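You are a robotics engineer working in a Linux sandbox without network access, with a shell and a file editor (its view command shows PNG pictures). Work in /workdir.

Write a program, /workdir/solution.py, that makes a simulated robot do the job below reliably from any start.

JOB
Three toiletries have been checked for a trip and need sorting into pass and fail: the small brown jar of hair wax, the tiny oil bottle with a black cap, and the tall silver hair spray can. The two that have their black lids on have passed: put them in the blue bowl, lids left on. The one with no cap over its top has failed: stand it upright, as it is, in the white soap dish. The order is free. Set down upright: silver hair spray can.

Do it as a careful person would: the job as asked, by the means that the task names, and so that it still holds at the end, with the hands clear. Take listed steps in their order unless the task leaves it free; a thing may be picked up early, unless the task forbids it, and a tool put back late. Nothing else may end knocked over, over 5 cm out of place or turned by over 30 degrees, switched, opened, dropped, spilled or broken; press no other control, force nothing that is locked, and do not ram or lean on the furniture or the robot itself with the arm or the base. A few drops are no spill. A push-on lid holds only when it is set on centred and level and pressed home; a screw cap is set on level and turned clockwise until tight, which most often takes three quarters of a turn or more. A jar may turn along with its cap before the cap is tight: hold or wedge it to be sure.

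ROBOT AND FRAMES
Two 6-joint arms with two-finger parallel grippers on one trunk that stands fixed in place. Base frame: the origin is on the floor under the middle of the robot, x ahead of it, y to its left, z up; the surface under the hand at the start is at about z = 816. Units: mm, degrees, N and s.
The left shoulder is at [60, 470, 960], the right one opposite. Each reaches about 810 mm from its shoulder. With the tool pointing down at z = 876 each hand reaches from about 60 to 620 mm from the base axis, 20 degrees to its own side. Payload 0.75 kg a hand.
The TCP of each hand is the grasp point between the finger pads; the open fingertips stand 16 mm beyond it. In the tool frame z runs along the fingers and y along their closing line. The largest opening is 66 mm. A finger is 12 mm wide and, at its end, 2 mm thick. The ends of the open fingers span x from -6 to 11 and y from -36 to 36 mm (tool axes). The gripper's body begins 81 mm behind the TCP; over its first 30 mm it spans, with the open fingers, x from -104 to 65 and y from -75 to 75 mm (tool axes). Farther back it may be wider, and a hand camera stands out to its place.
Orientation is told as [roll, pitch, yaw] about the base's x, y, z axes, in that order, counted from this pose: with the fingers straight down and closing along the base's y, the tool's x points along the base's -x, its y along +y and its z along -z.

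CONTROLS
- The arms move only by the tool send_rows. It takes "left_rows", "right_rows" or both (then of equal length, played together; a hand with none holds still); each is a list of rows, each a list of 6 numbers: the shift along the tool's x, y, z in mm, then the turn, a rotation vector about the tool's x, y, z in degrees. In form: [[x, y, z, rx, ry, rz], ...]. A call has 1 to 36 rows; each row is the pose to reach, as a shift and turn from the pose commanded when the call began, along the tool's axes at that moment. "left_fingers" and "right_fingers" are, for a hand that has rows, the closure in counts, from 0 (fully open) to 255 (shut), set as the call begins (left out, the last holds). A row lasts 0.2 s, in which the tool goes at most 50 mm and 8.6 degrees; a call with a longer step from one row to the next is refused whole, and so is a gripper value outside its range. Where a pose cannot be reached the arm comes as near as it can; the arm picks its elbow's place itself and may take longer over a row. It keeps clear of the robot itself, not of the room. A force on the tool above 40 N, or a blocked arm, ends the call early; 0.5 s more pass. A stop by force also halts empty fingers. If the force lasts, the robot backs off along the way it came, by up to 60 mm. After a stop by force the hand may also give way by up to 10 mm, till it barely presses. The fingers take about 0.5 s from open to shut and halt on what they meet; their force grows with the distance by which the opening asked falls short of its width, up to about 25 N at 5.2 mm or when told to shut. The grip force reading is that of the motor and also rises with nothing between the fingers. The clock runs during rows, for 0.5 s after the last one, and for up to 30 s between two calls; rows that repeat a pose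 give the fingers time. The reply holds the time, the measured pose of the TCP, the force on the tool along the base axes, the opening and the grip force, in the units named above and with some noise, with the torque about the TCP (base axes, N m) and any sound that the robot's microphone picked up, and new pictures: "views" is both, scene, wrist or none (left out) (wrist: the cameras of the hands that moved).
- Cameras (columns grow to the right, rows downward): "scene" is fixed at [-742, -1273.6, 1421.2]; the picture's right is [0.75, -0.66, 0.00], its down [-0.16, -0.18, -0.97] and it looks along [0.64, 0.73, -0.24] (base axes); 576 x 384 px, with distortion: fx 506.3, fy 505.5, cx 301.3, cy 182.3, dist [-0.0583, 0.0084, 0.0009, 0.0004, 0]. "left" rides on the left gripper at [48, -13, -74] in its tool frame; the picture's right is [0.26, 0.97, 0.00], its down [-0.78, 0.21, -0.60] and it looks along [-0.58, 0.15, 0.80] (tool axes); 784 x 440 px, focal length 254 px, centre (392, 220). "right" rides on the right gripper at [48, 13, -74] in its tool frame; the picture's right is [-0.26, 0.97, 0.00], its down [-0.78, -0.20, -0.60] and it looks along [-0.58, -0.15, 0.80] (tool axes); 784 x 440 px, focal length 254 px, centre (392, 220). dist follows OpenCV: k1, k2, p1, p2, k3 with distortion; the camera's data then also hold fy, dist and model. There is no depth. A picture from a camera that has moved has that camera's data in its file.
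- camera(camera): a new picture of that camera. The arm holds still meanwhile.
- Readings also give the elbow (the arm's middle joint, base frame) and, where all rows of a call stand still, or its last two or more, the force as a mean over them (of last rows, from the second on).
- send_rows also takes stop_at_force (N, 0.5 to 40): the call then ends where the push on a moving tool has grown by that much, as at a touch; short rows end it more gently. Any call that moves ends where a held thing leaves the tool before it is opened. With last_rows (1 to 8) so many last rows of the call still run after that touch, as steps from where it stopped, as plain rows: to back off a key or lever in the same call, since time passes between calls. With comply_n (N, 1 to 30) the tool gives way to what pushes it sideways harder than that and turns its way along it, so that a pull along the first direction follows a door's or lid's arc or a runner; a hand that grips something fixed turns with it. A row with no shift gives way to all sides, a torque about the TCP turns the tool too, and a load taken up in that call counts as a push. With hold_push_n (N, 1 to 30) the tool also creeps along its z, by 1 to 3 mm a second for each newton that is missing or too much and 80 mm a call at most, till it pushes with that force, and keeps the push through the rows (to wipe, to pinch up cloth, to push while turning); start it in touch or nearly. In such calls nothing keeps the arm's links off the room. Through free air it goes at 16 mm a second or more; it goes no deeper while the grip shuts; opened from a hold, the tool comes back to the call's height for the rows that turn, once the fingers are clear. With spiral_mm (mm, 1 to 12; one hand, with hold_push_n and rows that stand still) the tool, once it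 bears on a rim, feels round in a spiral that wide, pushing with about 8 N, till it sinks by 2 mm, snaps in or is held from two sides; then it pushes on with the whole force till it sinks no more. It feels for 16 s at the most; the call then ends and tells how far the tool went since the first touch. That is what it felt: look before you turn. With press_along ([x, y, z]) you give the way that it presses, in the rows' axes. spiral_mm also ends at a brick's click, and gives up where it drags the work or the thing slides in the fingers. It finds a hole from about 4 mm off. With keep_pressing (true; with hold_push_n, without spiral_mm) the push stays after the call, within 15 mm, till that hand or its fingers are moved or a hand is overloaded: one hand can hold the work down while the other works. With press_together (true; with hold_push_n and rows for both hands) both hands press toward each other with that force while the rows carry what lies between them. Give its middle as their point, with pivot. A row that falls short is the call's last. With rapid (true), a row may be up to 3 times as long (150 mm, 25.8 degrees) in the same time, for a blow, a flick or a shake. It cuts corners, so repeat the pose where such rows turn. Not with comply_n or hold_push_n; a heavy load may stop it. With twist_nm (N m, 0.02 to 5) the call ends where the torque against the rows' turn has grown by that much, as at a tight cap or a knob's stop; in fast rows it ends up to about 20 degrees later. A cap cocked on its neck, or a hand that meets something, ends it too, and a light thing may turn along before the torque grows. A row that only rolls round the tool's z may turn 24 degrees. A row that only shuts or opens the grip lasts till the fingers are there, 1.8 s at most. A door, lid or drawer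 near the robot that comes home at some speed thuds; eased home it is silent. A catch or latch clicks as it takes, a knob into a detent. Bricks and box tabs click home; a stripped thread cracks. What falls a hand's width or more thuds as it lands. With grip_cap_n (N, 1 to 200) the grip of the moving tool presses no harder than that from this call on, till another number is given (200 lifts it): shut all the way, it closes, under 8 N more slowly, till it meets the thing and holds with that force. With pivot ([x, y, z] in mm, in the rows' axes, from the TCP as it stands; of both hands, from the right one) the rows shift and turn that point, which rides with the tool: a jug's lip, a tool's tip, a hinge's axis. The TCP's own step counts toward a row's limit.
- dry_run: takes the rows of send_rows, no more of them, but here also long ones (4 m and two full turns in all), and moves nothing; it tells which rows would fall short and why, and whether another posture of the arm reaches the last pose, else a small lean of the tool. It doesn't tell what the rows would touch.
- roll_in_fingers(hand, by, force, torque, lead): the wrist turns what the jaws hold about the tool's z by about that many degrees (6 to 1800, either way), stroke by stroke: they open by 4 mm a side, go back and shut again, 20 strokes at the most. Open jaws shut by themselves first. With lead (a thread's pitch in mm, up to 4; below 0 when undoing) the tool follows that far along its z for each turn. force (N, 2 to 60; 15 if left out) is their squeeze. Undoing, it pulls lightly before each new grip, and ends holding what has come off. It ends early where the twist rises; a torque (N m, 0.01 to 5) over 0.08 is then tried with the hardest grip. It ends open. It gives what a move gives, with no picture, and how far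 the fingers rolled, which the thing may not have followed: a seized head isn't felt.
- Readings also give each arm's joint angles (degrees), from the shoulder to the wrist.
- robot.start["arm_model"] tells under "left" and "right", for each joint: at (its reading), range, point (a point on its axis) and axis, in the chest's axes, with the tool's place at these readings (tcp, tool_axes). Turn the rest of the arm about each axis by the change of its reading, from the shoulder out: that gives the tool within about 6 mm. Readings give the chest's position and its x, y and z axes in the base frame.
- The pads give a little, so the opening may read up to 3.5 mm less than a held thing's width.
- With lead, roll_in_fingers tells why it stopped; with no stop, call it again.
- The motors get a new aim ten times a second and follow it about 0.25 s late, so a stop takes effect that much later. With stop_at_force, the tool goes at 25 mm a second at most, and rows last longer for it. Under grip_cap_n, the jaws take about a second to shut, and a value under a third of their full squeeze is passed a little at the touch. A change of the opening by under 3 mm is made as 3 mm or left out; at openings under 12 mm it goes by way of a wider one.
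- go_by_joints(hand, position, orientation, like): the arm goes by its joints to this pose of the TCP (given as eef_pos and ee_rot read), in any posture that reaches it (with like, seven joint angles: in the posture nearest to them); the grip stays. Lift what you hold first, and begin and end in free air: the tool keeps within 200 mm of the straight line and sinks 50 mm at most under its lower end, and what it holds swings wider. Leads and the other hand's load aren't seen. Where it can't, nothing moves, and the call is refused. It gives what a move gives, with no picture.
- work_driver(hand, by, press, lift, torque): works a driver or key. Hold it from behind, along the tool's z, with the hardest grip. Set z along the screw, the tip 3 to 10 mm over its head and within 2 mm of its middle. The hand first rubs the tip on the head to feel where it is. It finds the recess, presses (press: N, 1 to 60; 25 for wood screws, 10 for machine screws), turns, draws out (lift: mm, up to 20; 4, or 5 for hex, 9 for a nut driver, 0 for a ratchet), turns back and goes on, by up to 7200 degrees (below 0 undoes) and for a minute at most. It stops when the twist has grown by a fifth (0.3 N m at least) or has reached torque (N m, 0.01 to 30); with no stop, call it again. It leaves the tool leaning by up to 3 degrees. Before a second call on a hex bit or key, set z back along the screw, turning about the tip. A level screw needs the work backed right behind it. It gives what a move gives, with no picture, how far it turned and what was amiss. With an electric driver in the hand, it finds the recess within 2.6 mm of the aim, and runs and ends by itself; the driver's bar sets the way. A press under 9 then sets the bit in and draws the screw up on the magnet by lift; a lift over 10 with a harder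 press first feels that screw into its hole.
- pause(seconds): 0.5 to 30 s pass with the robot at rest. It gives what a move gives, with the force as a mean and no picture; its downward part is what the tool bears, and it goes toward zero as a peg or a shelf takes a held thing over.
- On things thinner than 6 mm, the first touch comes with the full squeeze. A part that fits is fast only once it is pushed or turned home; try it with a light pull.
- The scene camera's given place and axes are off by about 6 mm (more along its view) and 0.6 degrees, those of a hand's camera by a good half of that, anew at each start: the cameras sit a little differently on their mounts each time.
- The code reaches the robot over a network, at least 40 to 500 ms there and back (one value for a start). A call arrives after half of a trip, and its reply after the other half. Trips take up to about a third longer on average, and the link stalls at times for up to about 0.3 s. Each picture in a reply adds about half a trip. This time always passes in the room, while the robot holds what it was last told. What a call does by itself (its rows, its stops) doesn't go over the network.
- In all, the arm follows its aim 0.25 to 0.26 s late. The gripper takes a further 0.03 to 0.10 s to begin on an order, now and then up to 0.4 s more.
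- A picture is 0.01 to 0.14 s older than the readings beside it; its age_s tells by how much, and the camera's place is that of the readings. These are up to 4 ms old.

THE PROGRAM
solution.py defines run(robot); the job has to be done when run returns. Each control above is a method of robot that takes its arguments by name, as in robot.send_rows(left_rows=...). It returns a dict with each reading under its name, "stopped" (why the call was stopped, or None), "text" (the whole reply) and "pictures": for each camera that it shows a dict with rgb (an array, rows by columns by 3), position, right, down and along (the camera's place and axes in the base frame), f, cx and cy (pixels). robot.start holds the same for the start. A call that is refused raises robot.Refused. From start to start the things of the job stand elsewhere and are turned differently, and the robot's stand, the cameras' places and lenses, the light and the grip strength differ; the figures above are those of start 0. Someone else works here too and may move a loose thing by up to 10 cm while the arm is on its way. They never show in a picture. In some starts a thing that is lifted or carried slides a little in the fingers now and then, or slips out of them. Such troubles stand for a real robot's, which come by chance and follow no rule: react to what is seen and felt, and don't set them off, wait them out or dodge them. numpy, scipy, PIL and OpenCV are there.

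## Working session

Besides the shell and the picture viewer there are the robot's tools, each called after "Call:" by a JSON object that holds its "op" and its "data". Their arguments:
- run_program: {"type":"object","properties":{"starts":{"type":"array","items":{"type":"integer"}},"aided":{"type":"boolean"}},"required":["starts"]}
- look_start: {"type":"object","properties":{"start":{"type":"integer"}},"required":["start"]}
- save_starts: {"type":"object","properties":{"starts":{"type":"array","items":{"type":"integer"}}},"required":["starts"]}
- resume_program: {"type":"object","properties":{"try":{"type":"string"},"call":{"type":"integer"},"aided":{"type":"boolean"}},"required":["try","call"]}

Start 0 reads:
clock: 0.0
left_eef_pos: [273.1, 97.7, 1073.4]
left_ee_rot: [0.6, 0.3, -0.1]
left_force: [-0.1, -0.8, 0.1]
left_moment: [-0.06, -0.03, -0.01]
left_gripper_width: 65.9
left_grip_force: 0.0
left_joint angles: [60.2, 14.7, 0.0, 68.0, 0.0, 98.0, 60.1]
left_elbow: [126.0, 354.0, 1235.0]
right_eef_pos: [265.4, -117.6, 1073.5]
right_ee_rot: [-0.5, 0.3, 0.0]
right_force: [0.5, 1.1, 0.5]
right_moment: [0.01, -0.02, 0.02]
right_gripper_width: 65.9
right_grip_force: 0.0
right_joint angles: [59.8, 10.2, 0.0, 74.4, 0.1, 96.1, 59.7]
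right_elbow: [116.1, -373.9, 1244.9]
chest position: [-0.0, 0.1, 960.1]
chest axes: [[1.0, -0.0002, 0.0], [0.0002, 1.0, 0.0], [0.0, 0.0, 1.0]]
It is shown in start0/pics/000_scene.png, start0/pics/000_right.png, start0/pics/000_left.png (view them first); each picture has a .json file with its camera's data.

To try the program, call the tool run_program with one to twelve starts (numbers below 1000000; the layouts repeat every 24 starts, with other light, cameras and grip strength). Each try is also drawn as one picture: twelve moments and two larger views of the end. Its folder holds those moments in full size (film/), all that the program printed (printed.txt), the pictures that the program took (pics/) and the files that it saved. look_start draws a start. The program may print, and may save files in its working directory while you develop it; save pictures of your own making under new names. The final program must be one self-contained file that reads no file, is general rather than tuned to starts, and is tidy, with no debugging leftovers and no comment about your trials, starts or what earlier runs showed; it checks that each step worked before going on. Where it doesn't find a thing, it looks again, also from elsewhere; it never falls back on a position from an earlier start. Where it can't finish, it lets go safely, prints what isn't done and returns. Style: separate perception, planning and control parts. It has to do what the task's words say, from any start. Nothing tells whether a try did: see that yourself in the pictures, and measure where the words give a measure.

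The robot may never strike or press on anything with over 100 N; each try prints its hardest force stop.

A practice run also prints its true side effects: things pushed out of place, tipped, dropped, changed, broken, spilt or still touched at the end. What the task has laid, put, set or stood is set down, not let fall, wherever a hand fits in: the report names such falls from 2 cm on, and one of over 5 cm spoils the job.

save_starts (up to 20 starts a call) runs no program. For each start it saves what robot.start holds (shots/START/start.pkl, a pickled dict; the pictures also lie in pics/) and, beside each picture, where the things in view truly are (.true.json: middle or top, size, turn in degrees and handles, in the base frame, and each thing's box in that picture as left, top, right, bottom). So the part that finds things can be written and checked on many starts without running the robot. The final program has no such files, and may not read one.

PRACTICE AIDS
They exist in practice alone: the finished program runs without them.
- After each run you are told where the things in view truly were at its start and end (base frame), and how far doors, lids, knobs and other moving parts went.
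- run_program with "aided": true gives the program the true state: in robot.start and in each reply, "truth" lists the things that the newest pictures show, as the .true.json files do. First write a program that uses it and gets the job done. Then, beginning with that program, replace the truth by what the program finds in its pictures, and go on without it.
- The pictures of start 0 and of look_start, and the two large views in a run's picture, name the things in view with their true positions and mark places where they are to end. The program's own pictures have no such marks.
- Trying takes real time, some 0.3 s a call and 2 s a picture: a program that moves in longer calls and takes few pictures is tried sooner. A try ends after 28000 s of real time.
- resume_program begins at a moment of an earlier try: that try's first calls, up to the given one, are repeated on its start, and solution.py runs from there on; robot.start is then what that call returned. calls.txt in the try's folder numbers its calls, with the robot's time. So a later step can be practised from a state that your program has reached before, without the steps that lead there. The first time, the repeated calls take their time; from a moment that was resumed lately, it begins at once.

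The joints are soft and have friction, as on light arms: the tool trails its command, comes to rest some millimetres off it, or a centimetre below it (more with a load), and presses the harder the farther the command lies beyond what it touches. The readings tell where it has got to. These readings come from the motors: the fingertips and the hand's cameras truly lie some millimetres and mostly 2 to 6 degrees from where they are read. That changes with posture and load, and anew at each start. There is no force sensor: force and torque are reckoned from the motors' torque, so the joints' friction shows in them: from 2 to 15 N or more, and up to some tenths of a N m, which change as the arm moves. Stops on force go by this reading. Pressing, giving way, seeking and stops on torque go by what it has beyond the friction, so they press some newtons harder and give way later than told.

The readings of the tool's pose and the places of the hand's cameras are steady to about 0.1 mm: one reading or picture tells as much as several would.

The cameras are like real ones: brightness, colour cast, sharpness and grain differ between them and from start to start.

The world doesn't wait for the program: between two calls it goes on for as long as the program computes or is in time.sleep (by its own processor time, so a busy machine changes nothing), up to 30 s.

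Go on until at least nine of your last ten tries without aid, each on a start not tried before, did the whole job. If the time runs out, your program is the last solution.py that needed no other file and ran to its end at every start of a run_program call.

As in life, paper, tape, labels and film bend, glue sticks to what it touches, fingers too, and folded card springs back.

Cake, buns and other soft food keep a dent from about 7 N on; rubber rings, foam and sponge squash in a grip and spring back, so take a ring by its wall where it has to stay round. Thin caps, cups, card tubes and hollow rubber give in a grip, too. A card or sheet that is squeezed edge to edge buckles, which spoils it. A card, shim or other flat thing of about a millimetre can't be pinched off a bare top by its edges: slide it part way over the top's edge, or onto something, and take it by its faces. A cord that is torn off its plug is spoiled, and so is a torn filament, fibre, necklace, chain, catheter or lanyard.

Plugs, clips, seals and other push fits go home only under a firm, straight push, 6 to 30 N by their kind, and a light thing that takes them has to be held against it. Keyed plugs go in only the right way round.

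```bash
cd /workdir; ls -laR . | head -50; cat start0/pics/*.json; nproc; free -g; python3 -c "import cv2, numpy, scipy; print(cv2.__version__, numpy.__version__, scipy.__version__)"
```

```text
.:
total 16
drwxr-xr-x  4 agent agent 4096 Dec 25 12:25 .
drwxr-xr-x 22 root  root  4096 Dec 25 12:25 ..
drwxr-xr-x  2 agent agent 4096 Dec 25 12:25 pics
drwxr-xr-x  3 agent agent 4096 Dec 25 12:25 start0

./pics:
total 8
drwxr-xr-x 2 agent agent 4096 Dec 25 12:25 .
drwxr-xr-x 4 agent agent 4096 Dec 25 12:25 ..

./start0:
total 12
drwxr-xr-x 3 agent agent 4096 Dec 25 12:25 .
drwxr-xr-x 4 agent agent 4096 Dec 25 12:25 ..
drwxr-xr-x 2 agent agent 4096 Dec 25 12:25 pics

./start0/pics:
total 1284
drwxr-xr-x 2 agent agent   4096 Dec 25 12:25 .
drwxr-xr-x 3 agent agent   4096 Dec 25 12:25 ..
-rw-r--r-- 1 agent agent    193 Jan  1  1970 000_left.json
-rw-r--r-- 1 agent agent 479441 Jan  1  1970 000_left.png
-rw-r--r-- 1 agent agent    198 Jan  1  1970 000_right.json
-rw-r--r-- 1 agent agent 457949 Jan  1  1970 000_right.png
-rw-r--r-- 1 agent agent    276 Jan  1  1970 000_scene.json
-rw-r--r-- 1 agent agent 350781 Jan  1  1970 000_scene.png
{"position": [225.2, 83.4, 1147.1], "right": [-0.2548, 0.9669, 0.0105], "down": [0.7795, 0.199, 0.594], "along": [0.5722, 0.1597, -0.8045], "f": 254.3, "cx": 392.0, "cy": 220.0, "age_s": 0.038}{"position": [217.5, -103.2, 1148.0], "right": [0.2548, 0.9669, -0.0116], "down": [0.7797, -0.1983, 0.594], "along": [0.5719, -0.1604, -0.8044], "f": 254.3, "cx": 392.0, "cy": 220.0, "age_s": 0.026}{"position": [-742.0, -1273.6, 1421.2], "right": [0.7482, -0.6635, 0.0], "down": [-0.1609, -0.1815, -0.9701], "along": [0.6437, 0.7258, -0.2426], "f": 506.3, "cx": 301.3, "cy": 182.3, "fy": 505.5, "dist": [-0.0583, 0.0084, 0.0009, 0.0004, 0], "model": "radial", "age_s":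 0.03}2
               total        used        free      shared  buff/cache   available
Mem:               3           0           3           0           0           3
Swap:              0           0           0
4.12.0 2.3.5 1.16.1
```

View /workdir/start0/pics/000_scene.png

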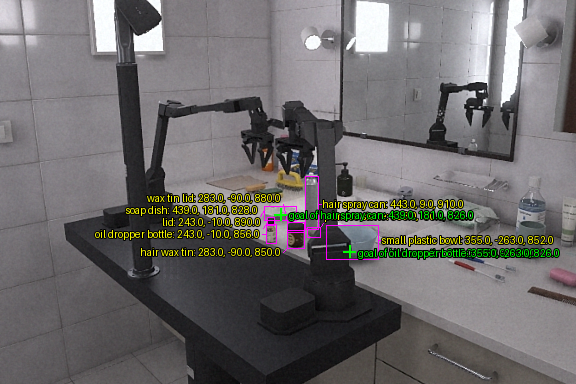

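View /workdir/start0/pics/000_right.png

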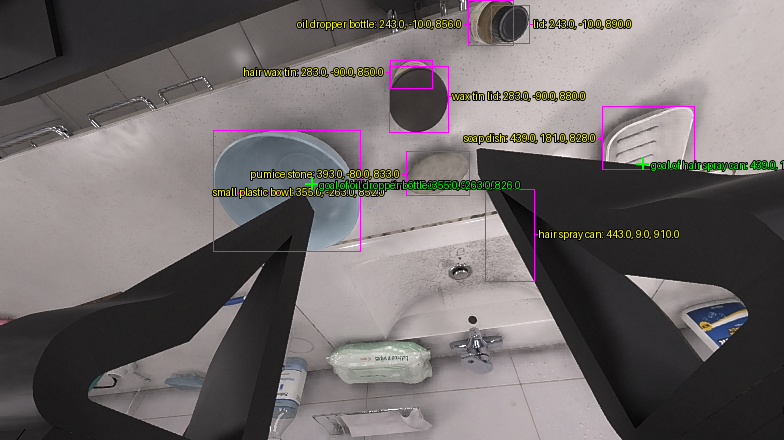

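View /workdir/start0/pics/000_left.png

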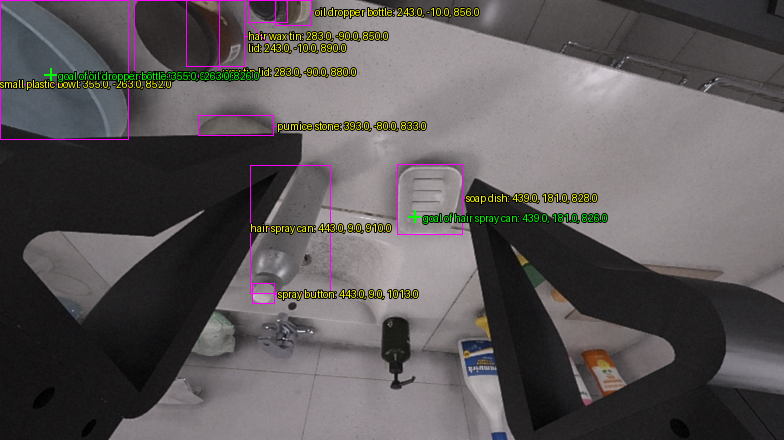

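Call:
{"op": "save_starts", "data": {"starts": [0,1,2,3,4,5,6,7,8,9,10,11]}}

```text
shots/0: start.pkl, pics/000_scene.true.json, pics/000_right.true.json, pics/000_left.true.json
shots/1: start.pkl, pics/000_scene.true.json, pics/000_right.true.json, pics/000_left.true.json
shots/2: start.pkl, pics/000_scene.true.json, pics/000_right.true.json, pics/000_left.true.json
shots/3: start.pkl, pics/000_scene.true.json, pics/000_right.true.json, pics/000_left.true.json
shots/4: start.pkl, pics/000_scene.true.json, pics/000_right.true.json, pics/000_left.true.json
shots/5: start.pkl, pics/000_scene.true.json, pics/000_right.true.json, pics/000_left.true.json
shots/6: start.pkl, pics/000_scene.true.json, pics/000_right.true.json, pics/000_left.true.json
shots/7: start.pkl, pics/000_scene.true.json, pics/000_right.true.json, pics/000_left.true.json
shots/8: start.pkl, pics/000_scene.true.json, pics/000_right.true.json, pics/000_left.true.json
shots/9: start.pkl, pics/000_scene.true.json, pics/000_right.true.json, pics/000_left.true.json
shots/10: start.pkl, pics/000_scene.true.json, pics/000_right.true.json, pics/000_left.true.json
shots/11: start.pkl, pics/000_scene.true.json, pics/000_right.true.json, pics/000_left.true.json
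```

```bash
cd /workdir; ls shots/0 shots/0/pics; cat shots/0/pics/000_scene.true.json; echo; cat shots/0/pics/000_left.true.json; echo; python3 -c "
import pickle
s=pickle.load(open('shots/0/start.pkl','rb'))
for k,v in s.items():
    if k=='pictures':
        for c,p in v.items(): print(c,{a:(b if a!='rgb' else b.shape) for a,b in p.items()})
    else: print(k,':',v)
"
```

```text
shots/0:
pics
start.pkl

shots/0/pics:
000_left.json
000_left.png
000_left.true.json
000_right.json
000_right.png
000_right.true.json
000_scene.json
000_scene.png
000_scene.true.json
{"time_s": 0.0, "things": [{"name": "hair wax tin", "centre": [283.0, -90.0, 850.0], "size": [52.0, 52.0, 68.0], "yaw": -90.0, "tilt": 0, "foot_top_z": [816.0, 884.0], "box": [287, 230, 304, 248]}, {"name": "small plastic bowl", "centre": [355.0, -263.0, 852.0], "size": [170.0, 166.0, 71.0], "yaw": 40.0, "tilt": 0, "foot_top_z": [816.0, 887.0], "box": [326, 225, 378, 259]}, {"name": "oil dropper bottle", "centre": [243.0, -10.0, 856.0], "size": [32.0, 32.0, 80.0], "yaw": -90.0, "tilt": 0, "foot_top_z": [816.0, 896.0], "box": [266, 224, 276, 243]}, {"name": "hair spray can", "centre": [443.0, 9.0, 910.0], "size": [46.0, 46.0, 188.0], "yaw": 107.0, "tilt": 0, "foot_top_z": [816.0, 1004.0], "box": [305, 176, 318, 229]}, {"name": "soap dish", "top": [439.0, 181.0, 826.0], "size": [91.0, 56.0], "yaw": -169.0}, {"name": "wax tin lid", "centre": [283.0, -90.0, 880.0], "size": [56.0, 56.0, 16.0], "yaw": -90.0, "tilt": 0, "foot_top_z": [872.0, 888.0], "box": [287, 222, 304, 232]}, {"name": "spray button", "centre": [443.0, 9.0, 1013.0], "handles": [[443.0, 9.0, 1019.0]], "moves": "slides", "axis": [0.0, 0.0, -1.0], "now": -0.0, "shut_open": [0.0, 3.0]}, {"name": "lid", "centre": [243.0, -10.0, 890.0], "size": [24.0, 24.0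, 18.0], "yaw": -90.0, "tilt": 0, "foot_top_z": [881.0, 899.0], "box": [267, 217, 274, 225]}, {"name": "pumice stone", "centre": [393.0, -80.0, 833.0], "size": [88.0, 58.0, 33.0], "yaw": -90.0, "tilt": 0, "foot_top_z": [816.0, 849.0], "box": [307, 227, 320, 237]}, {"name": "soap dish", "centre": [439.0, 181.0, 828.0], "size": [125.0, 90.0, 24.0], "yaw": -169.0, "tilt": 0, "foot_top_z": [816.0, 840.0], "box": [264, 206, 296, 220]}]}
{"time_s": 0.0, "things": [{"name": "hair wax tin", "centre": [283.0, -90.0, 850.0], "size": [52.0, 52.0, 68.0], "yaw": -90.0, "tilt": 0, "foot_top_z": [816.0, 884.0], "box": [186, 0, 244, 66]}, {"name": "small plastic bowl", "centre": [355.0, -263.0, 852.0], "size": [170.0, 166.0, 71.0], "yaw": 40.0, "tilt": 0, "foot_top_z": [816.0, 887.0], "box": [0, 0, 128, 139]}, {"name": "oil dropper bottle", "centre": [243.0, -10.0, 856.0], "size": [32.0, 32.0, 80.0], "yaw": -90.0, "tilt": 0, "foot_top_z": [816.0, 896.0], "box": [275, 0, 311, 25]}, {"name": "hair spray can", "centre": [443.0, 9.0, 910.0], "size": [46.0, 46.0, 188.0], "yaw": 107.0, "tilt": 0, "foot_top_z": [816.0, 1004.0], "box": [250, 165, 330, 293]}, {"name": "soap dish", "top": [439.0, 181.0, 826.0], "size": [91.0, 56.0], "yaw": -169.0}, {"name": "wax tin lid", "centre": [283.0, -90.0, 880.0], "size": [56.0, 56.0, 16.0], "yaw": -90.0, "tilt": 0, "foot_top_z": [872.0, 888.0], "box": [134, 0, 219, 76]}, {"name": "spray button", "centre": [443.0, 9.0, 1013.0], "handles": [[443.0, 9.0, 1019.0]], "moves": "slides", "axis": [0.0, 0.0, -1.0], "now": -0.0, "shut_open": [0.0, 3.0], "box": [252, 283, 274, 303]}, {"name": "lid", "centre": [243.0, -10.0, 890.0], "size": [24.0, 24.0, 18.0], "yaw": -90.0, "tilt": 0, "foot_top_z": [881.0, 899.0], "box": [248, 0, 287, 22]}, {"name": "pumice stone", "centre":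 [393.0, -80.0, 833.0], "size": [88.0, 58.0, 33.0], "yaw": -90.0, "tilt": 0, "foot_top_z": [816.0, 849.0], "box": [198, 115, 273, 135]}, {"name": "soap dish", "centre": [439.0, 181.0, 828.0], "size": [125.0, 90.0, 24.0], "yaw": -169.0, "tilt": 0, "foot_top_z": [816.0, 840.0], "box": [397, 164, 462, 234]}]}
stopped : None
text : clock: 0.0
left_eef_pos: [273.1, 97.7, 1073.4]
left_ee_rot: [0.6, 0.3, -0.1]
left_force: [-0.1, -0.8, 0.1]
left_moment: [-0.06, -0.03, -0.01]
left_gripper_width: 65.9
left_grip_force: 0.0
left_joint angles: [60.2, 14.7, 0.0, 68.0, 0.0, 98.0, 60.1]
left_elbow: [126.0, 354.0, 1235.0]
right_eef_pos: [265.4, -117.6, 1073.5]
right_ee_rot: [-0.5, 0.3, 0.0]
right_force: [0.5, 1.1, 0.5]
right_moment: [0.01, -0.02, 0.02]
right_gripper_width: 65.9
right_grip_force: 0.0
right_joint angles: [59.8, 10.2, 0.0, 74.4, 0.1, 96.1, 59.7]
right_elbow: [116.1, -373.9, 1244.9]
chest position: [-0.0, 0.1, 960.1]
chest axes: [[1.0, -0.0002, 0.0], [0.0002, 1.0, 0.0], [0.0, 0.0, 1.0]]
clock : 0.0
left_eef_pos : [273.1, 97.7, 1073.4]
left_ee_rot : [0.6, 0.3, -0.1]
left_force : [-0.1, -0.8, 0.1]
left_moment : [-0.06, -0.03, -0.01]
left_gripper_width : 65.9
left_grip_force : 0.0
left_joint angles : [60.2, 14.7, 0.0, 68.0, 0.0, 98.0, 60.1]
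left_elbow : [126.0, 354.0, 1235.0]
right_eef_pos : [265.4, -117.6, 1073.5]
right_ee_rot : [-0.5, 0.3, 0.0]
right_force : [0.5, 1.1, 0.5]
right_moment : [0.01, -0.02, 0.02]
right_gripper_width : 65.9
right_grip_force : 0.0
right_joint angles : [59.8, 10.2, 0.0, 74.4, 0.1, 96.1, 59.7]
right_elbow : [116.1, -373.9, 1244.9]
chest position : [-0.0, 0.1, 960.1]
chest axes : [[1.0, -0.0002, 0.0], [0.0002, 1.0, 0.0], [0.0, 0.0, 1.0]]
scene {'position': array([ -742. , -1273.6,  1421.2]), 'right': array([ 0.7482, -0.6635,  0.    ]), 'down': array([-0.1609, -0.1815, -0.9701]), 'along': array([ 0.6437,  0.7258, -0.2426]), 'f': 506.3, 'cx': 301.3, 'cy': 182.3, 'fy': 505.5, 'dist': array([-0.0583,  0.0084,  0.0009,  0.0004,  0.    ]), 'model': 'radial', 'age_s': 0.03, 'rgb': (384, 576, 3)}
right {'position': array([ 217.5, -103.2, 1148. ]), 'right': array([ 0.2548,  0.9669, -0.0116]), 'down': array([ 0.7797, -0.1983,  0.594 ]), 'along': array([ 0.5719, -0.1604, -0.8044]), 'f': 254.3, 'cx': 392.0, 'cy': 220.0, 'age_s': 0.026, 'rgb': (440, 784, 3)}
left {'position': array([ 225.2,   83.4, 1147.1]), 'right': array([-0.2548,  0.9669,  0.0105]), 'down': array([0.7795, 0.199 , 0.594 ]), 'along': array([ 0.5722,  0.1597, -0.8045]), 'f': 254.3, 'cx': 392.0, 'cy': 220.0, 'age_s': 0.038, 'rgb': (440, 784, 3)}
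arm_model : {'left': {'at': [60.2, 14.69, 0.0, 68.02, 0.03, 98.02, 60.07], 'range': [[-175.0, 175.0], [-104.0, 70.0], [0.0, 0.0], [2.0, 178.0], [-175.0, 175.0], [-105.0, 126.0], [-175.0, 175.0]], 'point': [[60.0, 470.0, -48.1], [60.0, 470.0, 0.0], [60.0, 470.0, 0.0], [126.4, 354.0, 275.1], [225.0, 181.9, 300.5], [274.3, 95.8, 313.2], [273.6, 96.9, 208.5]], 'axis': [[0.0, 0.0, -1.0], [0.8678, 0.4969, 0.0], [0.0, 0.0, 0.0], [0.8678, 0.4969, 0.0], [-0.4929, 0.8608, -0.127], [0.8678, 0.4969, -0.0005], [0.0067, -0.0107, 0.9999]], 'slides': [False, False, False, False, False, False, False], 'tcp': [273.0, 97.9, 113.5], 'tool_axes': [[-1.0, 0.0016, 0.0059], [0.0017, 0.9999, 0.0107], [-0.0059, 0.0107, -0.9999]]}, 'right': {'at': [59.76, 10.17, 0.0, 74.39, 0.07, 96.09, 59.67], 'range': [[-175.0, 175.0], [-104.0, 70.0], [0.0, 0.0], [2.0, 178.0], [-175.0, 175.0], [-105.0, 126.0], [-175.0, 175.0]], 'point': [[60.0, -470.0, -48.0], [60.0, -470.0, 0.0], [60.0, -470.0, 0.0], [116.2, -373.6, 284.8], [216.5, -201.6, 303.7], [266.6, -115.6, 313.2], [265.9, -116.6, 208.5]], 'axis': [[0.0, 0.0, 1.0], [-0.8639, 0.5037, 0.0], [0.0, 0.0, 0.0], [-0.8639, 0.5037, 0.0], [0.5014, 0.86, 0.0948], [-0.864, 0.5036, 0.0012], [-0.0067, -0.0092, -0.9999]], 'slides': [False, False, False, False, False, False, False], 'tcp': [265.4, -117.4, 113.5], 'tool_axes': [[-1.0, -0.0008, 0.0059], [-0.0008, 1.0, -0.0092], [-0.0059, -0.0092, -0.9999]]}}
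```

Call:
{"op": "save_starts", "data": {"starts": [12,13,14,15,16,17,18,19,20,21,22,23]}}

```text
shots/12: start.pkl, pics/000_scene.true.json, pics/000_right.true.json, pics/000_left.true.json
shots/13: start.pkl, pics/000_scene.true.json, pics/000_right.true.json, pics/000_left.true.json
shots/14: start.pkl, pics/000_scene.true.json, pics/000_right.true.json, pics/000_left.true.json
shots/15: start.pkl, pics/000_scene.true.json, pics/000_right.true.json, pics/000_left.true.json
shots/16: start.pkl, pics/000_scene.true.json, pics/000_right.true.json, pics/000_left.true.json
shots/17: start.pkl, pics/000_scene.true.json, pics/000_right.true.json, pics/000_left.true.json
shots/18: start.pkl, pics/000_scene.true.json, pics/000_right.true.json, pics/000_left.true.json
shots/19: start.pkl, pics/000_scene.true.json, pics/000_right.true.json, pics/000_left.true.json
shots/20: start.pkl, pics/000_scene.true.json, pics/000_right.true.json, pics/000_left.true.json
shots/21: start.pkl, pics/000_scene.true.json, pics/000_right.true.json, pics/000_left.true.json
shots/22: start.pkl, pics/000_scene.true.json, pics/000_right.true.json, pics/000_left.true.json
shots/23: start.pkl, pics/000_scene.true.json, pics/000_right.true.json, pics/000_left.true.json
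```

```bash
cd /workdir; cat > tools_truth.py <<'E'
import json,sys,pickle,os
def things(s):
    d={}
    for c in ['scene','left','right']:
        for t in json.load(open(f'shots/{s}/pics/000_{c}.true.json'))['things']:
            if 'centre' in t: d[t['name']]=t
            else: d[t['name']+'_top']=t
    return d
if __name__=='__main__':
  for s in sorted(map(int,os.listdir('shots'))):
    d=things(s); st=pickle.load(open(f'shots/{s}/start.pkl','rb'))
    print('---',s,st['left_eef_pos'],st['right_eef_pos'],st['chest position'],st['pictures']['scene']['position'])
    for n,t in sorted(d.items()):
        if n in('spray button',): continue
        print('   ',n,t.get('centre',t.get('top')),t.get('size'),t.get('yaw'),t.get('foot_top_z'))
E
python3 tools_truth.py
```

```text
--- 0 [273.1, 97.7, 1073.4] [265.4, -117.6, 1073.5] [-0.0, 0.1, 960.1] [ -742.  -1273.6  1421.2]
    hair spray can [443.0, 9.0, 910.0] [46.0, 46.0, 188.0] 107.0 [816.0, 1004.0]
    hair wax tin [283.0, -90.0, 850.0] [52.0, 52.0, 68.0] -90.0 [816.0, 884.0]
    lid [243.0, -10.0, 890.0] [24.0, 24.0, 18.0] -90.0 [881.0, 899.0]
    oil dropper bottle [243.0, -10.0, 856.0] [32.0, 32.0, 80.0] -90.0 [816.0, 896.0]
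    pumice stone [393.0, -80.0, 833.0] [88.0, 58.0, 33.0] -90.0 [816.0, 849.0]
    small plastic bowl [355.0, -263.0, 852.0] [170.0, 166.0, 71.0] 40.0 [816.0, 887.0]
    soap dish [439.0, 181.0, 828.0] [125.0, 90.0, 24.0] -169.0 [816.0, 840.0]
    soap dish_top [439.0, 181.0, 826.0] [91.0, 56.0] -169.0 None
    wax tin lid [283.0, -90.0, 880.0] [56.0, 56.0, 16.0] -90.0 [872.0, 888.0]
--- 1 [277.0, 221.6, 1141.1] [289.6, -20.9, 1072.1] [-0.1, 0.0, 960.1] [-302.5  481.6 1531.3]
    hair spray can [422.0, 221.0, 910.0] [46.0, 46.0, 188.0] 60.0 [816.0, 1004.0]
    hair wax tin [330.0, 27.0, 850.0] [52.0, 52.0, 68.0] -90.0 [816.0, 884.0]
    lid [290.0, 107.0, 890.0] [24.0, 24.0, 18.0] -90.0 [881.0, 899.0]
    oil dropper bottle [290.0, 107.0, 856.0] [32.0, 32.0, 80.0] -90.0 [816.0, 896.0]
    pumice stone [440.0, 37.0, 833.0] [88.0, 58.0, 33.0] -90.0 [816.0, 849.0]
    small plastic bowl [394.0, -204.0, 852.0] [170.0, 166.0, 71.0] -147.0 [816.0, 887.0]
    soap dish [334.0, 346.0, 828.0] [125.0, 90.0, 24.0] 44.0 [816.0, 840.0]
    soap dish_top [334.0, 346.0, 826.0] [91.0, 56.0] 44.0 None
    wax tin lid [330.0, 27.0, 880.0] [56.0, 56.0, 16.0] -90.0 [872.0, 888.0]
--- 2 [282.6, 214.0, 1124.7] [396.1, -470.4, 1036.8] [0.1, -0.0, 959.9] [-581.9  360.3 1885.3]
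    bar of soap [650.0, -710.0, 831.0] [87.0, 57.0, 30.0] -102.0 [816.0, 846.0]
    hair spray can [416.0, 199.0, 910.0] [46.0, 46.0, 188.0] 27.0 [816.0, 1004.0]
    hair wax tin [330.0, 79.0, 850.0] [52.0, 52.0, 68.0] -90.0 [816.0, 884.0]
    lid [290.0, 159.0, 890.0] [24.0, 24.0, 18.0] -90.0 [881.0, 899.0]
    oil dropper bottle [290.0, 159.0, 856.0] [32.0, 32.0, 80.0] -90.0 [816.0, 896.0]
    pumice stone [440.0, 89.0, 833.0] [88.0, 58.0, 33.0] -90.0 [816.0, 849.0]
    small plastic bowl [371.0, -170.0, 852.0] [170.0, 166.0, 71.0] 31.0 [816.0, 887.0]
    soap dish [375.0, 355.0, 828.0] [125.0, 90.0, 24.0] 32.0 [816.0, 840.0]
    soap dish_top [375.0, 355.0, 826.0] [91.0, 56.0] 32.0 None
    toothbrush [600.0, -490.0, 824.0] [190.0, 15.0, 17.0] -86.0 [816.0, 833.0]
    toothbrush pot [770.0, -550.0, 866.0] [78.0, 76.0, 100.0] -90.0 [816.0, 916.0]
    top toiletry drawer [443.0, -643.0, 657.0] None None None
    tumbler [730.0, -420.0, 862.0] [80.0, 78.0, 92.0] -90.0 [816.0, 908.0]
    wax tin lid [330.0, 79.0, 880.0] [56.0, 56.0, 16.0] -90.0 [872.0, 888.0]
--- 3 [327.9, 389.9, 1098.0] [395.9, -470.4, 1036.6] [-0.0, 0.1, 960.1] [-409.8  369.5 1500.8]
    bar of soap [650.0, -710.0, 831.0] [87.0, 57.0, 30.0] -102.0 [816.0, 846.0]
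    comb [540.0, -750.0, 818.0] [175.0, 40.0, 4.0] -83.0 [816.0, 820.0]
    hair spray can [275.0, 314.0, 910.0] [46.0, 46.0, 188.0] -120.0 [816.0, 1004.0]
    hair wax tin [330.0, 81.0, 850.0] [52.0, 52.0, 68.0] -90.0 [816.0, 884.0]
    lid [290.0, 161.0, 890.0] [24.0, 24.0, 18.0] -90.0 [881.0, 899.0]
    oil dropper bottle [290.0, 161.0, 856.0] [32.0, 32.0, 80.0] -90.0 [816.0, 896.0]
    pumice stone [440.0, 91.0, 833.0] [88.0, 58.0, 33.0] -90.0 [816.0, 849.0]
    small plastic bowl [323.0, -80.0, 852.0] [170.0, 166.0, 71.0] -73.0 [816.0, 887.0]
    soap dish [420.0, 351.0, 828.0] [125.0, 90.0, 24.0] -2.0 [816.0, 840.0]
    soap dish_top [420.0, 351.0, 826.0] [91.0, 56.0] -2.0 None
    sponge [580.0, 520.0, 832.0] None None None
    toothbrush [600.0, -490.0, 824.0] [190.0, 15.0, 17.0] -86.0 [816.0, 833.0]
    tumbler [730.0, -420.0, 862.0] [80.0, 78.0, 92.0] -90.0 [816.0, 908.0]
    wax tin lid [330.0, 81.0, 880.0] [56.0, 56.0, 16.0] -90.0 [872.0, 888.0]
--- 4 [351.1, 227.0, 1073.8] [281.2, -70.1, 1072.7] [-0.3, 0.1, 959.9] [-242.6  433.2 1575.6]
    hair spray can [306.0, 111.0, 910.0] [46.0, 46.0, 188.0] -87.0 [816.0, 1004.0]
    hair wax tin [380.0, -39.0, 850.0] [52.0, 52.0, 68.0] -90.0 [816.0, 884.0]
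    lid [340.0, 41.0, 890.0] [24.0, 24.0, 18.0] -90.0 [881.0, 899.0]
    oil dropper bottle [340.0, 41.0, 856.0] [32.0, 32.0, 80.0] -90.0 [816.0, 896.0]
    pumice stone [490.0, -29.0, 833.0] [88.0, 58.0, 33.0] -90.0 [816.0, 849.0]
    small plastic bowl [448.0, -236.0, 852.0] [170.0, 166.0, 71.0] -92.0 [816.0, 887.0]
    soap dish [378.0, 298.0, 828.0] [125.0, 90.0, 24.0] -119.0 [816.0, 840.0]
    soap dish_top [378.0, 298.0, 826.0] [91.0, 56.0] -119.0 None
    sponge [630.0, 420.0, 832.0] None None None
    wax tin lid [380.0, -39.0, 880.0] [56.0, 56.0, 16.0] -90.0 [872.0, 888.0]
--- 5 [289.4, 205.3, 1133.8] [280.7, -72.5, 1071.9] [-0.1, -0.3, 959.9] [-321.9  554.5 1148.4]
    hair spray can [414.0, 130.0, 910.0] [46.0, 46.0, 188.0] 22.0 [816.0, 1004.0]
    hair wax tin [380.0, 7.0, 850.0] [52.0, 52.0, 68.0] -90.0 [816.0, 884.0]
    lid [340.0, 87.0, 890.0] [24.0, 24.0, 18.0] -90.0 [881.0, 899.0]
    oil dropper bottle [340.0, 87.0, 856.0] [32.0, 32.0, 80.0] -90.0 [816.0, 896.0]
    pumice stone [490.0, 17.0, 833.0] [88.0, 58.0, 33.0] -90.0 [816.0, 849.0]
    small plastic bowl [418.0, -196.0, 852.0] [170.0, 166.0, 71.0] -113.0 [816.0, 887.0]
    soap dish [428.0, 268.0, 828.0] [125.0, 90.0, 24.0] -147.0 [816.0, 840.0]
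    soap dish_top [428.0, 268.0, 826.0] [91.0, 56.0] -147.0 None
    wax tin lid [380.0, 7.0, 880.0] [56.0, 56.0, 16.0] -90.0 [872.0, 888.0]
--- 6 [312.9, 318.8, 1117.7] [288.6, -36.6, 1073.0] [-0.2, 0.0, 960.1] [-390.8  412.2 1445.9]
    hair spray can [472.0, 232.0, 910.0] [46.0, 46.0, 188.0] -82.0 [816.0, 1004.0]
    hair wax tin [330.0, 42.0, 850.0] [52.0, 52.0, 68.0] -90.0 [816.0, 884.0]
    lid [290.0, 122.0, 890.0] [24.0, 24.0, 18.0] -90.0 [881.0, 899.0]
    oil dropper bottle [290.0, 122.0, 856.0] [32.0, 32.0, 80.0] -90.0 [816.0, 896.0]
    pumice stone [440.0, 52.0, 833.0] [88.0, 58.0, 33.0] -90.0 [816.0, 849.0]
    small plastic bowl [310.0, -148.0, 852.0] [170.0, 166.0, 71.0] 79.0 [816.0, 887.0]
    soap dish [455.0, 365.0, 828.0] [125.0, 90.0, 24.0] 86.0 [816.0, 840.0]
    soap dish_top [455.0, 365.0, 826.0] [91.0, 56.0] 86.0 None
    sponge [580.0, 520.0, 832.0] None None None
    wax tin lid [330.0, 42.0, 880.0] [56.0, 56.0, 16.0] -90.0 [872.0, 888.0]
--- 7 [323.2, 336.4, 1161.9] [395.7, -469.3, 1037.3] [0.0, 0.1, 960.1] [-295.1  325.8 1711.2]
    bar of soap [650.0, -710.0, 831.0] [87.0, 57.0, 30.0] -102.0 [816.0, 846.0]
    comb [540.0, -750.0, 818.0] [175.0, 40.0, 4.0] -83.0 [816.0, 820.0]
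    hair spray can [358.0, 153.0, 910.0] [46.0, 46.0, 188.0] -124.0 [816.0, 1004.0]
    hair wax tin [330.0, 31.0, 850.0] [52.0, 52.0, 68.0] -90.0 [816.0, 884.0]
    lid [290.0, 111.0, 890.0] [24.0, 24.0, 18.0] -90.0 [881.0, 899.0]
    oil dropper bottle [290.0, 111.0, 856.0] [32.0, 32.0, 80.0] -90.0 [816.0, 896.0]
    small plastic bowl [343.0, -119.0, 852.0] [170.0, 166.0, 71.0] 167.0 [816.0, 887.0]
    soap dish [351.0, 385.0, 828.0] [125.0, 90.0, 24.0] -71.0 [816.0, 840.0]
    soap dish_top [351.0, 385.0, 826.0] [91.0, 56.0] -71.0 None
    toothbrush [600.0, -490.0, 824.0] [190.0, 15.0, 17.0] -86.0 [816.0, 833.0]
    toothbrush pot [770.0, -550.0, 866.0] [78.0, 76.0, 100.0] -90.0 [816.0, 916.0]
    top toiletry drawer [443.0, -643.0, 657.0] None None None
    tumbler [730.0, -420.0, 862.0] [80.0, 78.0, 92.0] -90.0 [816.0, 908.0]
    wax tin lid [330.0, 31.0, 880.0] [56.0, 56.0, 16.0] -90.0 [872.0, 888.0]
--- 8 [303.5, 182.3, 1073.7] [277.1, -86.3, 1072.4] [-0.0, 0.1, 960.0] [-141.8  552.6 1509.2]
    hair spray can [446.0, 73.0, 910.0] [46.0, 46.0, 188.0] 98.0 [816.0, 1004.0]
    hair wax tin [366.0, -40.0, 850.0] [52.0, 52.0, 68.0] -90.0 [816.0, 884.0]
    lid [326.0, 40.0, 890.0] [24.0, 24.0, 18.0] -90.0 [881.0, 899.0]
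    oil dropper bottle [326.0, 40.0, 856.0] [32.0, 32.0, 80.0] -90.0 [816.0, 896.0]
    pumice stone [476.0, -30.0, 833.0] [88.0, 58.0, 33.0] -90.0 [816.0, 849.0]
    small plastic bowl [351.0, -207.0, 852.0] [170.0, 166.0, 71.0] 113.0 [816.0, 887.0]
    soap dish [310.0, 268.0, 828.0] [125.0, 90.0, 24.0] -130.0 [816.0, 840.0]
    soap dish_top [310.0, 268.0, 826.0] [91.0, 56.0] -130.0 None
    wax tin lid [366.0, -40.0, 880.0] [56.0, 56.0, 16.0] -90.0 [872.0, 888.0]
--- 9 [286.8, 208.6, 1155.2] [285.3, -50.1, 1071.7] [-0.0, -0.1, 959.8] [-316.8  364.  1592.1]
    hair spray can [375.0, 219.0, 910.0] [46.0, 46.0, 188.0] 102.0 [816.0, 1004.0]
    hair wax tin [330.0, 19.0, 850.0] [52.0, 52.0, 68.0] -90.0 [816.0, 884.0]
    lid [290.0, 99.0, 890.0] [24.0, 24.0, 18.0] -90.0 [881.0, 899.0]
    oil dropper bottle [290.0, 99.0, 856.0] [32.0, 32.0, 80.0] -90.0 [816.0, 896.0]
    pumice stone [440.0, 29.0, 833.0] [88.0, 58.0, 33.0] -90.0 [816.0, 849.0]
    small plastic bowl [384.0, -181.0, 852.0] [170.0, 166.0, 71.0] -89.0 [816.0, 887.0]
    soap dish [370.0, 352.0, 828.0] [125.0, 90.0, 24.0] -60.0 [816.0, 840.0]
    soap dish_top [370.0, 352.0, 826.0] [91.0, 56.0] -60.0 None
    wax tin lid [330.0, 19.0, 880.0] [56.0, 56.0, 16.0] -90.0 [872.0, 888.0]
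--- 10 [292.7, 199.6, 1148.2] [281.1, -71.2, 1101.6] [0.1, -0.1, 960.2] [-242.6  515.3 1455.3]
    hair spray can [408.0, 130.0, 910.0] [46.0, 46.0, 188.0] 63.0 [816.0, 1004.0]
    hair wax tin [330.0, -3.0, 850.0] [52.0, 52.0, 68.0] -90.0 [816.0, 884.0]
    lid [290.0, 77.0, 890.0] [24.0, 24.0, 18.0] -90.0 [881.0, 899.0]
    oil dropper bottle [290.0, 77.0, 856.0] [32.0, 32.0, 80.0] -90.0 [816.0, 896.0]
    pumice stone [440.0, 7.0, 833.0] [88.0, 58.0, 33.0] -90.0 [816.0, 849.0]
    small plastic bowl [327.0, -221.0, 852.0] [170.0, 166.0, 71.0] -80.0 [816.0, 887.0]
    soap dish [416.0, 277.0, 828.0] [125.0, 90.0, 24.0] 147.0 [816.0, 840.0]
    soap dish_top [416.0, 277.0, 826.0] [91.0, 56.0] 147.0 None
    wax tin lid [330.0, -3.0, 880.0] [56.0, 56.0, 16.0] -90.0 [872.0, 888.0]
--- 11 [301.5, 291.1, 1172.1] [288.1, -27.7, 1071.9] [-0.2, -0.0, 960.0] [-505.6  726.2 1706. ]
    hair spray can [278.0, 163.0, 910.0] [46.0, 46.0, 188.0] -57.0 [816.0, 1004.0]
    hair wax tin [330.0, 20.0, 850.0] [52.0, 52.0, 68.0] -90.0 [816.0, 884.0]
    lid [290.0, 100.0, 890.0] [24.0, 24.0, 18.0] -90.0 [881.0, 899.0]
    oil dropper bottle [290.0, 100.0, 856.0] [32.0, 32.0, 80.0] -90.0 [816.0, 896.0]
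    pumice stone [440.0, 30.0, 833.0] [88.0, 58.0, 33.0] -90.0 [816.0, 849.0]
    small plastic bowl [366.0, -162.0, 852.0] [170.0, 166.0, 71.0] 56.0 [816.0, 887.0]
    soap dish [368.0, 361.0, 828.0] [125.0, 90.0, 24.0] 21.0 [816.0, 840.0]
    soap dish_top [368.0, 361.0, 826.0] [91.0, 56.0] 21.0 None
    wax tin lid [330.0, 20.0, 880.0] [56.0, 56.0, 16.0] -90.0 [872.0, 888.0]
--- 12 [372.8, 266.3, 1074.6] [280.5, -73.5, 1109.3] [0.1, 0.0, 959.9] [-313.9  389.7 1530.8]
    hair spray can [416.0, 147.0, 910.0] [46.0, 46.0, 188.0] 38.0 [816.0, 1004.0]
    hair wax tin [294.0, 10.0, 850.0] [52.0, 52.0, 68.0] -90.0 [816.0, 884.0]
    lid [254.0, 90.0, 890.0] [24.0, 24.0, 18.0] -90.0 [881.0, 899.0]
    oil dropper bottle [254.0, 90.0, 856.0] [32.0, 32.0, 80.0] -90.0 [816.0, 896.0]
    pumice stone [404.0, 20.0, 833.0] [88.0, 58.0, 33.0] -90.0 [816.0, 849.0]
    small plastic bowl [413.0, -173.0, 852.0] [170.0, 166.0, 71.0] -76.0 [816.0, 887.0]
    soap dish [329.0, 264.0, 828.0] [125.0, 90.0, 24.0] -28.0 [816.0, 840.0]
    soap dish_top [329.0, 264.0, 826.0] [91.0, 56.0] -28.0 None
    sponge [580.0, 520.0, 832.0] None None None
    wax tin lid [294.0, 10.0, 880.0] [56.0, 56.0, 16.0] -90.0 [872.0, 888.0]
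--- 13 [331.1, 256.2, 1118.6] [284.4, -54.9, 1072.6] [-0.1, -0.1, 959.9] [-651.2  604.6 1627.3]
    hair spray can [280.0, 181.0, 910.0] [46.0, 46.0, 188.0] -143.0 [816.0, 1004.0]
    hair wax tin [330.0, 24.0, 850.0] [52.0, 52.0, 68.0] -90.0 [816.0, 884.0]
    lid [290.0, 104.0, 890.0] [24.0, 24.0, 18.0] -90.0 [881.0, 899.0]
    oil dropper bottle [290.0, 104.0, 856.0] [32.0, 32.0, 80.0] -90.0 [816.0, 896.0]
    pumice stone [440.0, 34.0, 833.0] [88.0, 58.0, 33.0] -90.0 [816.0, 849.0]
    small plastic bowl [333.0, -187.0, 852.0] [170.0, 166.0, 71.0] -87.0 [816.0, 887.0]
    soap dish [347.0, 339.0, 828.0] [125.0, 90.0, 24.0] -71.0 [816.0, 840.0]
    soap dish_top [347.0, 339.0, 826.0] [91.0, 56.0] -71.0 None
    sponge [580.0, 470.0, 832.0] None None None
    wax tin lid [330.0, 24.0, 880.0] [56.0, 56.0, 16.0] -90.0 [872.0, 888.0]
--- 14 [408.2, 332.5, 1074.5] [289.7, -19.0, 1071.7] [-0.1, -0.0, 960.1] [-293.   388.9 1499.3]
    hair spray can [419.0, 182.0, 910.0] [46.0, 46.0, 188.0] 154.0 [816.0, 1004.0]
    hair wax tin [330.0, 39.0, 850.0] [52.0, 52.0, 68.0] -90.0 [816.0, 884.0]
    lid [290.0, 119.0, 890.0] [24.0, 24.0, 18.0] -90.0 [881.0, 899.0]
    oil dropper bottle [290.0, 119.0, 856.0] [32.0, 32.0, 80.0] -90.0 [816.0, 896.0]
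    pumice stone [440.0, 49.0, 833.0] [88.0, 58.0, 33.0] -90.0 [816.0, 849.0]
    scrubbing brush [740.0, 523.0, 858.0] [163.0, 63.0, 84.0] -85.0 [816.0, 900.0]
    small plastic bowl [343.0, -127.0, 852.0] [170.0, 166.0, 71.0] -149.0 [816.0, 887.0]
    soap dish [443.0, 298.0, 829.0] [125.0, 90.0, 24.0] 8.0 [816.0, 841.0]
    soap dish_top [443.0, 298.0, 826.0] [91.0, 56.0] 8.0 None
    soap pump [832.0, 274.0, 959.0] None None None
    sponge [580.0, 470.0, 832.0] None None None
    wax tin lid [330.0, 39.0, 880.0] [56.0, 56.0, 16.0] -90.0 [872.0, 888.0]
--- 15 [265.9, 118.1, 1073.9] [274.9, -93.2, 1100.8] [0.1, 0.1, 960.0] [-437.1 -770.3 1680.3]
    hair spray can [417.0, 71.0, 910.0] [46.0, 46.0, 188.0] 70.0 [816.0, 1004.0]
    hair wax tin [361.0, -90.0, 850.0] [52.0, 52.0, 68.0] -90.0 [816.0, 884.0]
    lid [321.0, -10.0, 890.0] [24.0, 24.0, 18.0] -90.0 [881.0, 899.0]
    oil dropper bottle [321.0, -10.0, 856.0] [32.0, 32.0, 80.0] -90.0 [816.0, 896.0]
    pumice stone [471.0, -80.0, 833.0] [88.0, 58.0, 33.0] -90.0 [816.0, 849.0]
    small plastic bowl [402.0, -259.0, 852.0] [170.0, 166.0, 71.0] 153.0 [816.0, 887.0]
    soap dish [309.0, 293.0, 828.0] [125.0, 90.0, 24.0] 1.0 [816.0, 840.0]
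    soap dish_top [309.0, 293.0, 826.0] [91.0, 56.0] 1.0 None
    wax tin lid [361.0, -90.0, 880.0] [56.0, 56.0, 16.0] -90.0 [872.0, 888.0]
--- 16 [261.2, 126.4, 1073.8] [271.8, -101.6, 1073.0] [-0.0, -0.0, 960.0] [-368.3 -957.3 1480.6]
    hair spray can [412.0, 112.0, 910.0] [46.0, 46.0, 188.0] 179.0 [816.0, 1004.0]
    hair wax tin [281.0, -40.0, 850.0] [52.0, 52.0, 68.0] -90.0 [816.0, 884.0]
    lid [241.0, 40.0, 890.0] [24.0, 24.0, 18.0] -90.0 [881.0, 899.0]
    oil dropper bottle [241.0, 40.0, 856.0] [32.0, 32.0, 80.0] -90.0 [816.0, 896.0]
    pumice stone [391.0, -30.0, 833.0] [88.0, 58.0, 33.0] -90.0 [816.0, 849.0]
    small plastic bowl [349.0, -217.0, 852.0] [170.0, 166.0, 71.0] 70.0 [816.0, 887.0]
    soap dish [286.0, 284.0, 828.0] [125.0, 90.0, 24.0] 17.0 [816.0, 840.0]
    soap dish_top [286.0, 284.0, 826.0] [91.0, 56.0] 17.0 None
    wax tin lid [281.0, -40.0, 880.0] [56.0, 56.0, 16.0] -90.0 [872.0, 888.0]
--- 17 [386.9, 279.2, 1074.6] [275.3, -90.7, 1073.3] [0.1, 0.1, 959.7] [-158.4  562.3 1420.3]
    hair spray can [289.0, 158.0, 910.0] [46.0, 46.0, 188.0] -98.0 [816.0, 1004.0]
    hair wax tin [330.0, 11.0, 850.0] [52.0, 52.0, 68.0] -90.0 [816.0, 884.0]
    lid [290.0, 91.0, 890.0] [24.0, 24.0, 18.0] -90.0 [881.0, 899.0]
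    nail brush [580.0, 580.0, 833.0] [95.0, 36.0, 34.0] -5.0 [816.0, 850.0]
    oil dropper bottle [290.0, 91.0, 856.0] [32.0, 32.0, 80.0] -90.0 [816.0, 896.0]
    pumice stone [440.0, 21.0, 833.0] [88.0, 58.0, 33.0] -90.0 [816.0, 849.0]
    small plastic bowl [346.0, -216.0, 852.0] [170.0, 166.0, 71.0] 165.0 [816.0, 887.0]
    soap dish [434.0, 203.0, 828.0] [125.0, 90.0, 24.0] -33.0 [816.0, 840.0]
    soap dish_top [434.0, 203.0, 826.0] [91.0, 56.0] -33.0 None
    sponge [580.0, 470.0, 832.0] None None None
    wax tin lid [330.0, 11.0, 880.0] [56.0, 56.0, 16.0] -90.0 [872.0, 888.0]
--- 18 [339.1, 245.5, 1074.0] [290.1, -6.8, 1073.2] [0.2, 0.1, 960.0] [-542.7  644.9 1697.1]
    hair spray can [418.0, 231.0, 910.0] [46.0, 46.0, 188.0] -71.0 [816.0, 1004.0]
    hair wax tin [330.0, 8.0, 850.0] [52.0, 52.0, 68.0] -90.0 [816.0, 884.0]
    lid [290.0, 88.0, 890.0] [24.0, 24.0, 18.0] -90.0 [881.0, 899.0]
    oil dropper bottle [290.0, 88.0, 856.0] [32.0, 32.0, 80.0] -90.0 [816.0, 896.0]
    pumice stone [440.0, 18.0, 833.0] [88.0, 58.0, 33.0] -90.0 [816.0, 849.0]
    small plastic bowl [312.0, -203.0, 852.0] [170.0, 166.0, 71.0] -21.0 [816.0, 887.0]
    soap dish [280.0, 348.0, 828.0] [125.0, 90.0, 24.0] -1.0 [816.0, 840.0]
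    soap dish_top [280.0, 348.0, 826.0] [91.0, 56.0] -1.0 None
    sponge [580.0, 470.0, 832.0] None None None
    wax tin lid [330.0, 8.0, 880.0] [56.0, 56.0, 16.0] -90.0 [872.0, 888.0]
--- 19 [304.6, 181.5, 1132.5] [283.8, -59.9, 1072.6] [0.1, 0.1, 960.2] [-270.2  457.8 1432.3]
    hair spray can [447.0, 239.0, 910.0] [46.0, 46.0, 188.0] 133.0 [816.0, 1004.0]
    hair wax tin [365.0, -40.0, 850.0] [52.0, 52.0, 68.0] -90.0 [816.0, 884.0]
    lid [325.0, 40.0, 890.0] [24.0, 24.0, 18.0] -90.0 [881.0, 899.0]
    oil dropper bottle [325.0, 40.0, 856.0] [32.0, 32.0, 80.0] -90.0 [816.0, 896.0]
    pumice stone [475.0, -30.0, 833.0] [88.0, 58.0, 33.0] -90.0 [816.0, 849.0]
    small plastic bowl [362.0, -216.0, 852.0] [170.0, 166.0, 71.0] -166.0 [816.0, 887.0]
    soap dish [292.0, 216.0, 828.0] [125.0, 90.0, 24.0] 30.0 [816.0, 840.0]
    soap dish_top [292.0, 216.0, 826.0] [91.0, 56.0] 30.0 None
    wax tin lid [365.0, -40.0, 880.0] [56.0, 56.0, 16.0] -90.0 [872.0, 888.0]
--- 20 [267.3, 113.1, 1073.1] [268.4, -109.0, 1073.4] [0.1, -0.0, 960.0] [ -717.7 -1252.4  1524.4]
    hair spray can [409.0, 66.0, 910.0] [46.0, 46.0, 188.0] -150.0 [816.0, 1004.0]
    hair wax tin [283.0, -90.0, 850.0] [52.0, 52.0, 68.0] -90.0 [816.0, 884.0]
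    lid [243.0, -10.0, 890.0] [24.0, 24.0, 18.0] -90.0 [881.0, 899.0]
    oil dropper bottle [243.0, -10.0, 856.0] [32.0, 32.0, 80.0] -90.0 [816.0, 896.0]
    pumice stone [393.0, -80.0, 833.0] [88.0, 58.0, 33.0] -90.0 [816.0, 849.0]
    small plastic bowl [363.0, -253.0, 852.0] [170.0, 166.0, 71.0] -27.0 [816.0, 887.0]
    soap dish [308.0, 247.0, 828.0] [125.0, 90.0, 24.0] 50.0 [816.0, 840.0]
    soap dish_top [308.0, 247.0, 826.0] [91.0, 56.0] 50.0 None
    wax tin lid [283.0, -90.0, 880.0] [56.0, 56.0, 16.0] -90.0 [872.0, 888.0]
--- 21 [307.9, 175.8, 1102.7] [278.9, -79.6, 1073.0] [0.0, 0.1, 960.0] [   9.9 -777.3 1196.6]
    hair spray can [505.0, 171.0, 910.0] [46.0, 46.0, 188.0] 31.0 [816.0, 1004.0]
    hair wax tin [410.0, -90.0, 850.0] [52.0, 52.0, 68.0] -90.0 [816.0, 884.0]
    lid [370.0, -10.0, 890.0] [24.0, 24.0, 18.0] -90.0 [881.0, 899.0]
    oil dropper bottle [370.0, -10.0, 856.0] [32.0, 32.0, 80.0] -90.0 [816.0, 896.0]
    pumice stone [520.0, -80.0, 833.0] [88.0, 58.0, 33.0] -90.0 [816.0, 849.0]
    small plastic bowl [390.0, -261.0, 852.0] [170.0, 166.0, 71.0] 82.0 [816.0, 887.0]
    soap dish [445.0, 309.0, 828.0] [125.0, 90.0, 24.0] -106.0 [816.0, 840.0]
    soap dish_top [445.0, 309.0, 826.0] [91.0, 56.0] -106.0 None
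    wax tin lid [410.0, -90.0, 880.0] [56.0, 56.0, 16.0] -90.0 [872.0, 888.0]
--- 22 [311.5, 169.1, 1073.7] [283.5, -61.0, 1072.6] [0.1, -0.0, 959.9] [-362.   485.1 1485.7]
    hair spray can [385.0, 58.0, 910.0] [46.0, 46.0, 188.0] -18.0 [816.0, 1004.0]
    hair wax tin [294.0, -40.0, 850.0] [52.0, 52.0, 68.0] -90.0 [816.0, 884.0]
    lid [254.0, 40.0, 890.0] [24.0, 24.0, 18.0] -90.0 [881.0, 899.0]
    oil dropper bottle [254.0, 40.0, 856.0] [32.0, 32.0, 80.0] -90.0 [816.0, 896.0]
    pumice stone [404.0, -30.0, 833.0] [88.0, 58.0, 33.0] -90.0 [816.0, 849.0]
    small plastic bowl [339.0, -214.0, 852.0] [170.0, 166.0, 71.0] -146.0 [816.0, 887.0]
    soap dish [413.0, 332.0, 828.0] [125.0, 90.0, 24.0] 42.0 [816.0, 840.0]
    soap dish_top [413.0, 332.0, 826.0] [91.0, 56.0] 42.0 None
    wax tin lid [294.0, -40.0, 880.0] [56.0, 56.0, 16.0] -90.0 [872.0, 888.0]
--- 23 [264.2, 121.2, 1073.5] [272.6, -100.5, 1073.8] [-0.2, -0.1, 960.1] [-224.4  580.  1239.6]
    hair spray can [391.0, 73.0, 910.0] [46.0, 46.0, 188.0] -30.0 [816.0, 1004.0]
    hair wax tin [346.0, -40.0, 850.0] [52.0, 52.0, 68.0] -90.0 [816.0, 884.0]
    lid [306.0, 40.0, 890.0] [24.0, 24.0, 18.0] -90.0 [881.0, 899.0]
    oil dropper bottle [306.0, 40.0, 856.0] [32.0, 32.0, 80.0] -90.0 [816.0, 896.0]
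    pumice stone [456.0, -30.0, 833.0] [88.0, 58.0, 33.0] -90.0 [816.0, 849.0]
    small plastic bowl [385.0, -208.0, 852.0] [170.0, 166.0, 71.0] 5.0 [816.0, 887.0]
    soap dish [390.0, 190.0, 828.0] [125.0, 90.0, 24.0] -76.0 [816.0, 840.0]
    soap dish_top [390.0, 190.0, 826.0] [91.0, 56.0] -76.0 None
    wax tin lid [346.0, -40.0, 880.0] [56.0, 56.0, 16.0] -90.0 [872.0, 888.0]
```

```bash
cd /workdir; mkdir -p view; python3 - <<'E'
import cv2, numpy as np
for part,rng in enumerate([range(0,12),range(12,24)]):
    ims=[cv2.imread(f'shots/{s}/pics/000_scene.png') for s in rng]
    print([i.shape for i in ims])
    ims=[cv2.resize(i,(576,384)) for i in ims]
    for i,s in zip(ims,rng): cv2.putText(i,str(s),(5,25),0,0.9,(0,255,255),2)
    cv2.imwrite(f'view/scene{part}.png',np.vstack([np.hstack(ims[r*3:r*3+3]) for r in range(4)]))
E
```

```text
[(384, 576, 3), (384, 576, 3), (384, 576, 3), (384, 576, 3), (384, 576, 3), (384, 576, 3), (384, 576, 3), (384, 576, 3), (384, 576, 3), (384, 576, 3), (384, 576, 3), (384, 576, 3)]
[(384, 576, 3), (384, 576, 3), (384, 576, 3), (384, 576, 3), (384, 576, 3), (384, 576, 3), (384, 576, 3), (384, 576, 3), (384, 576, 3), (384, 576, 3), (384, 576, 3), (384, 576, 3)]
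```

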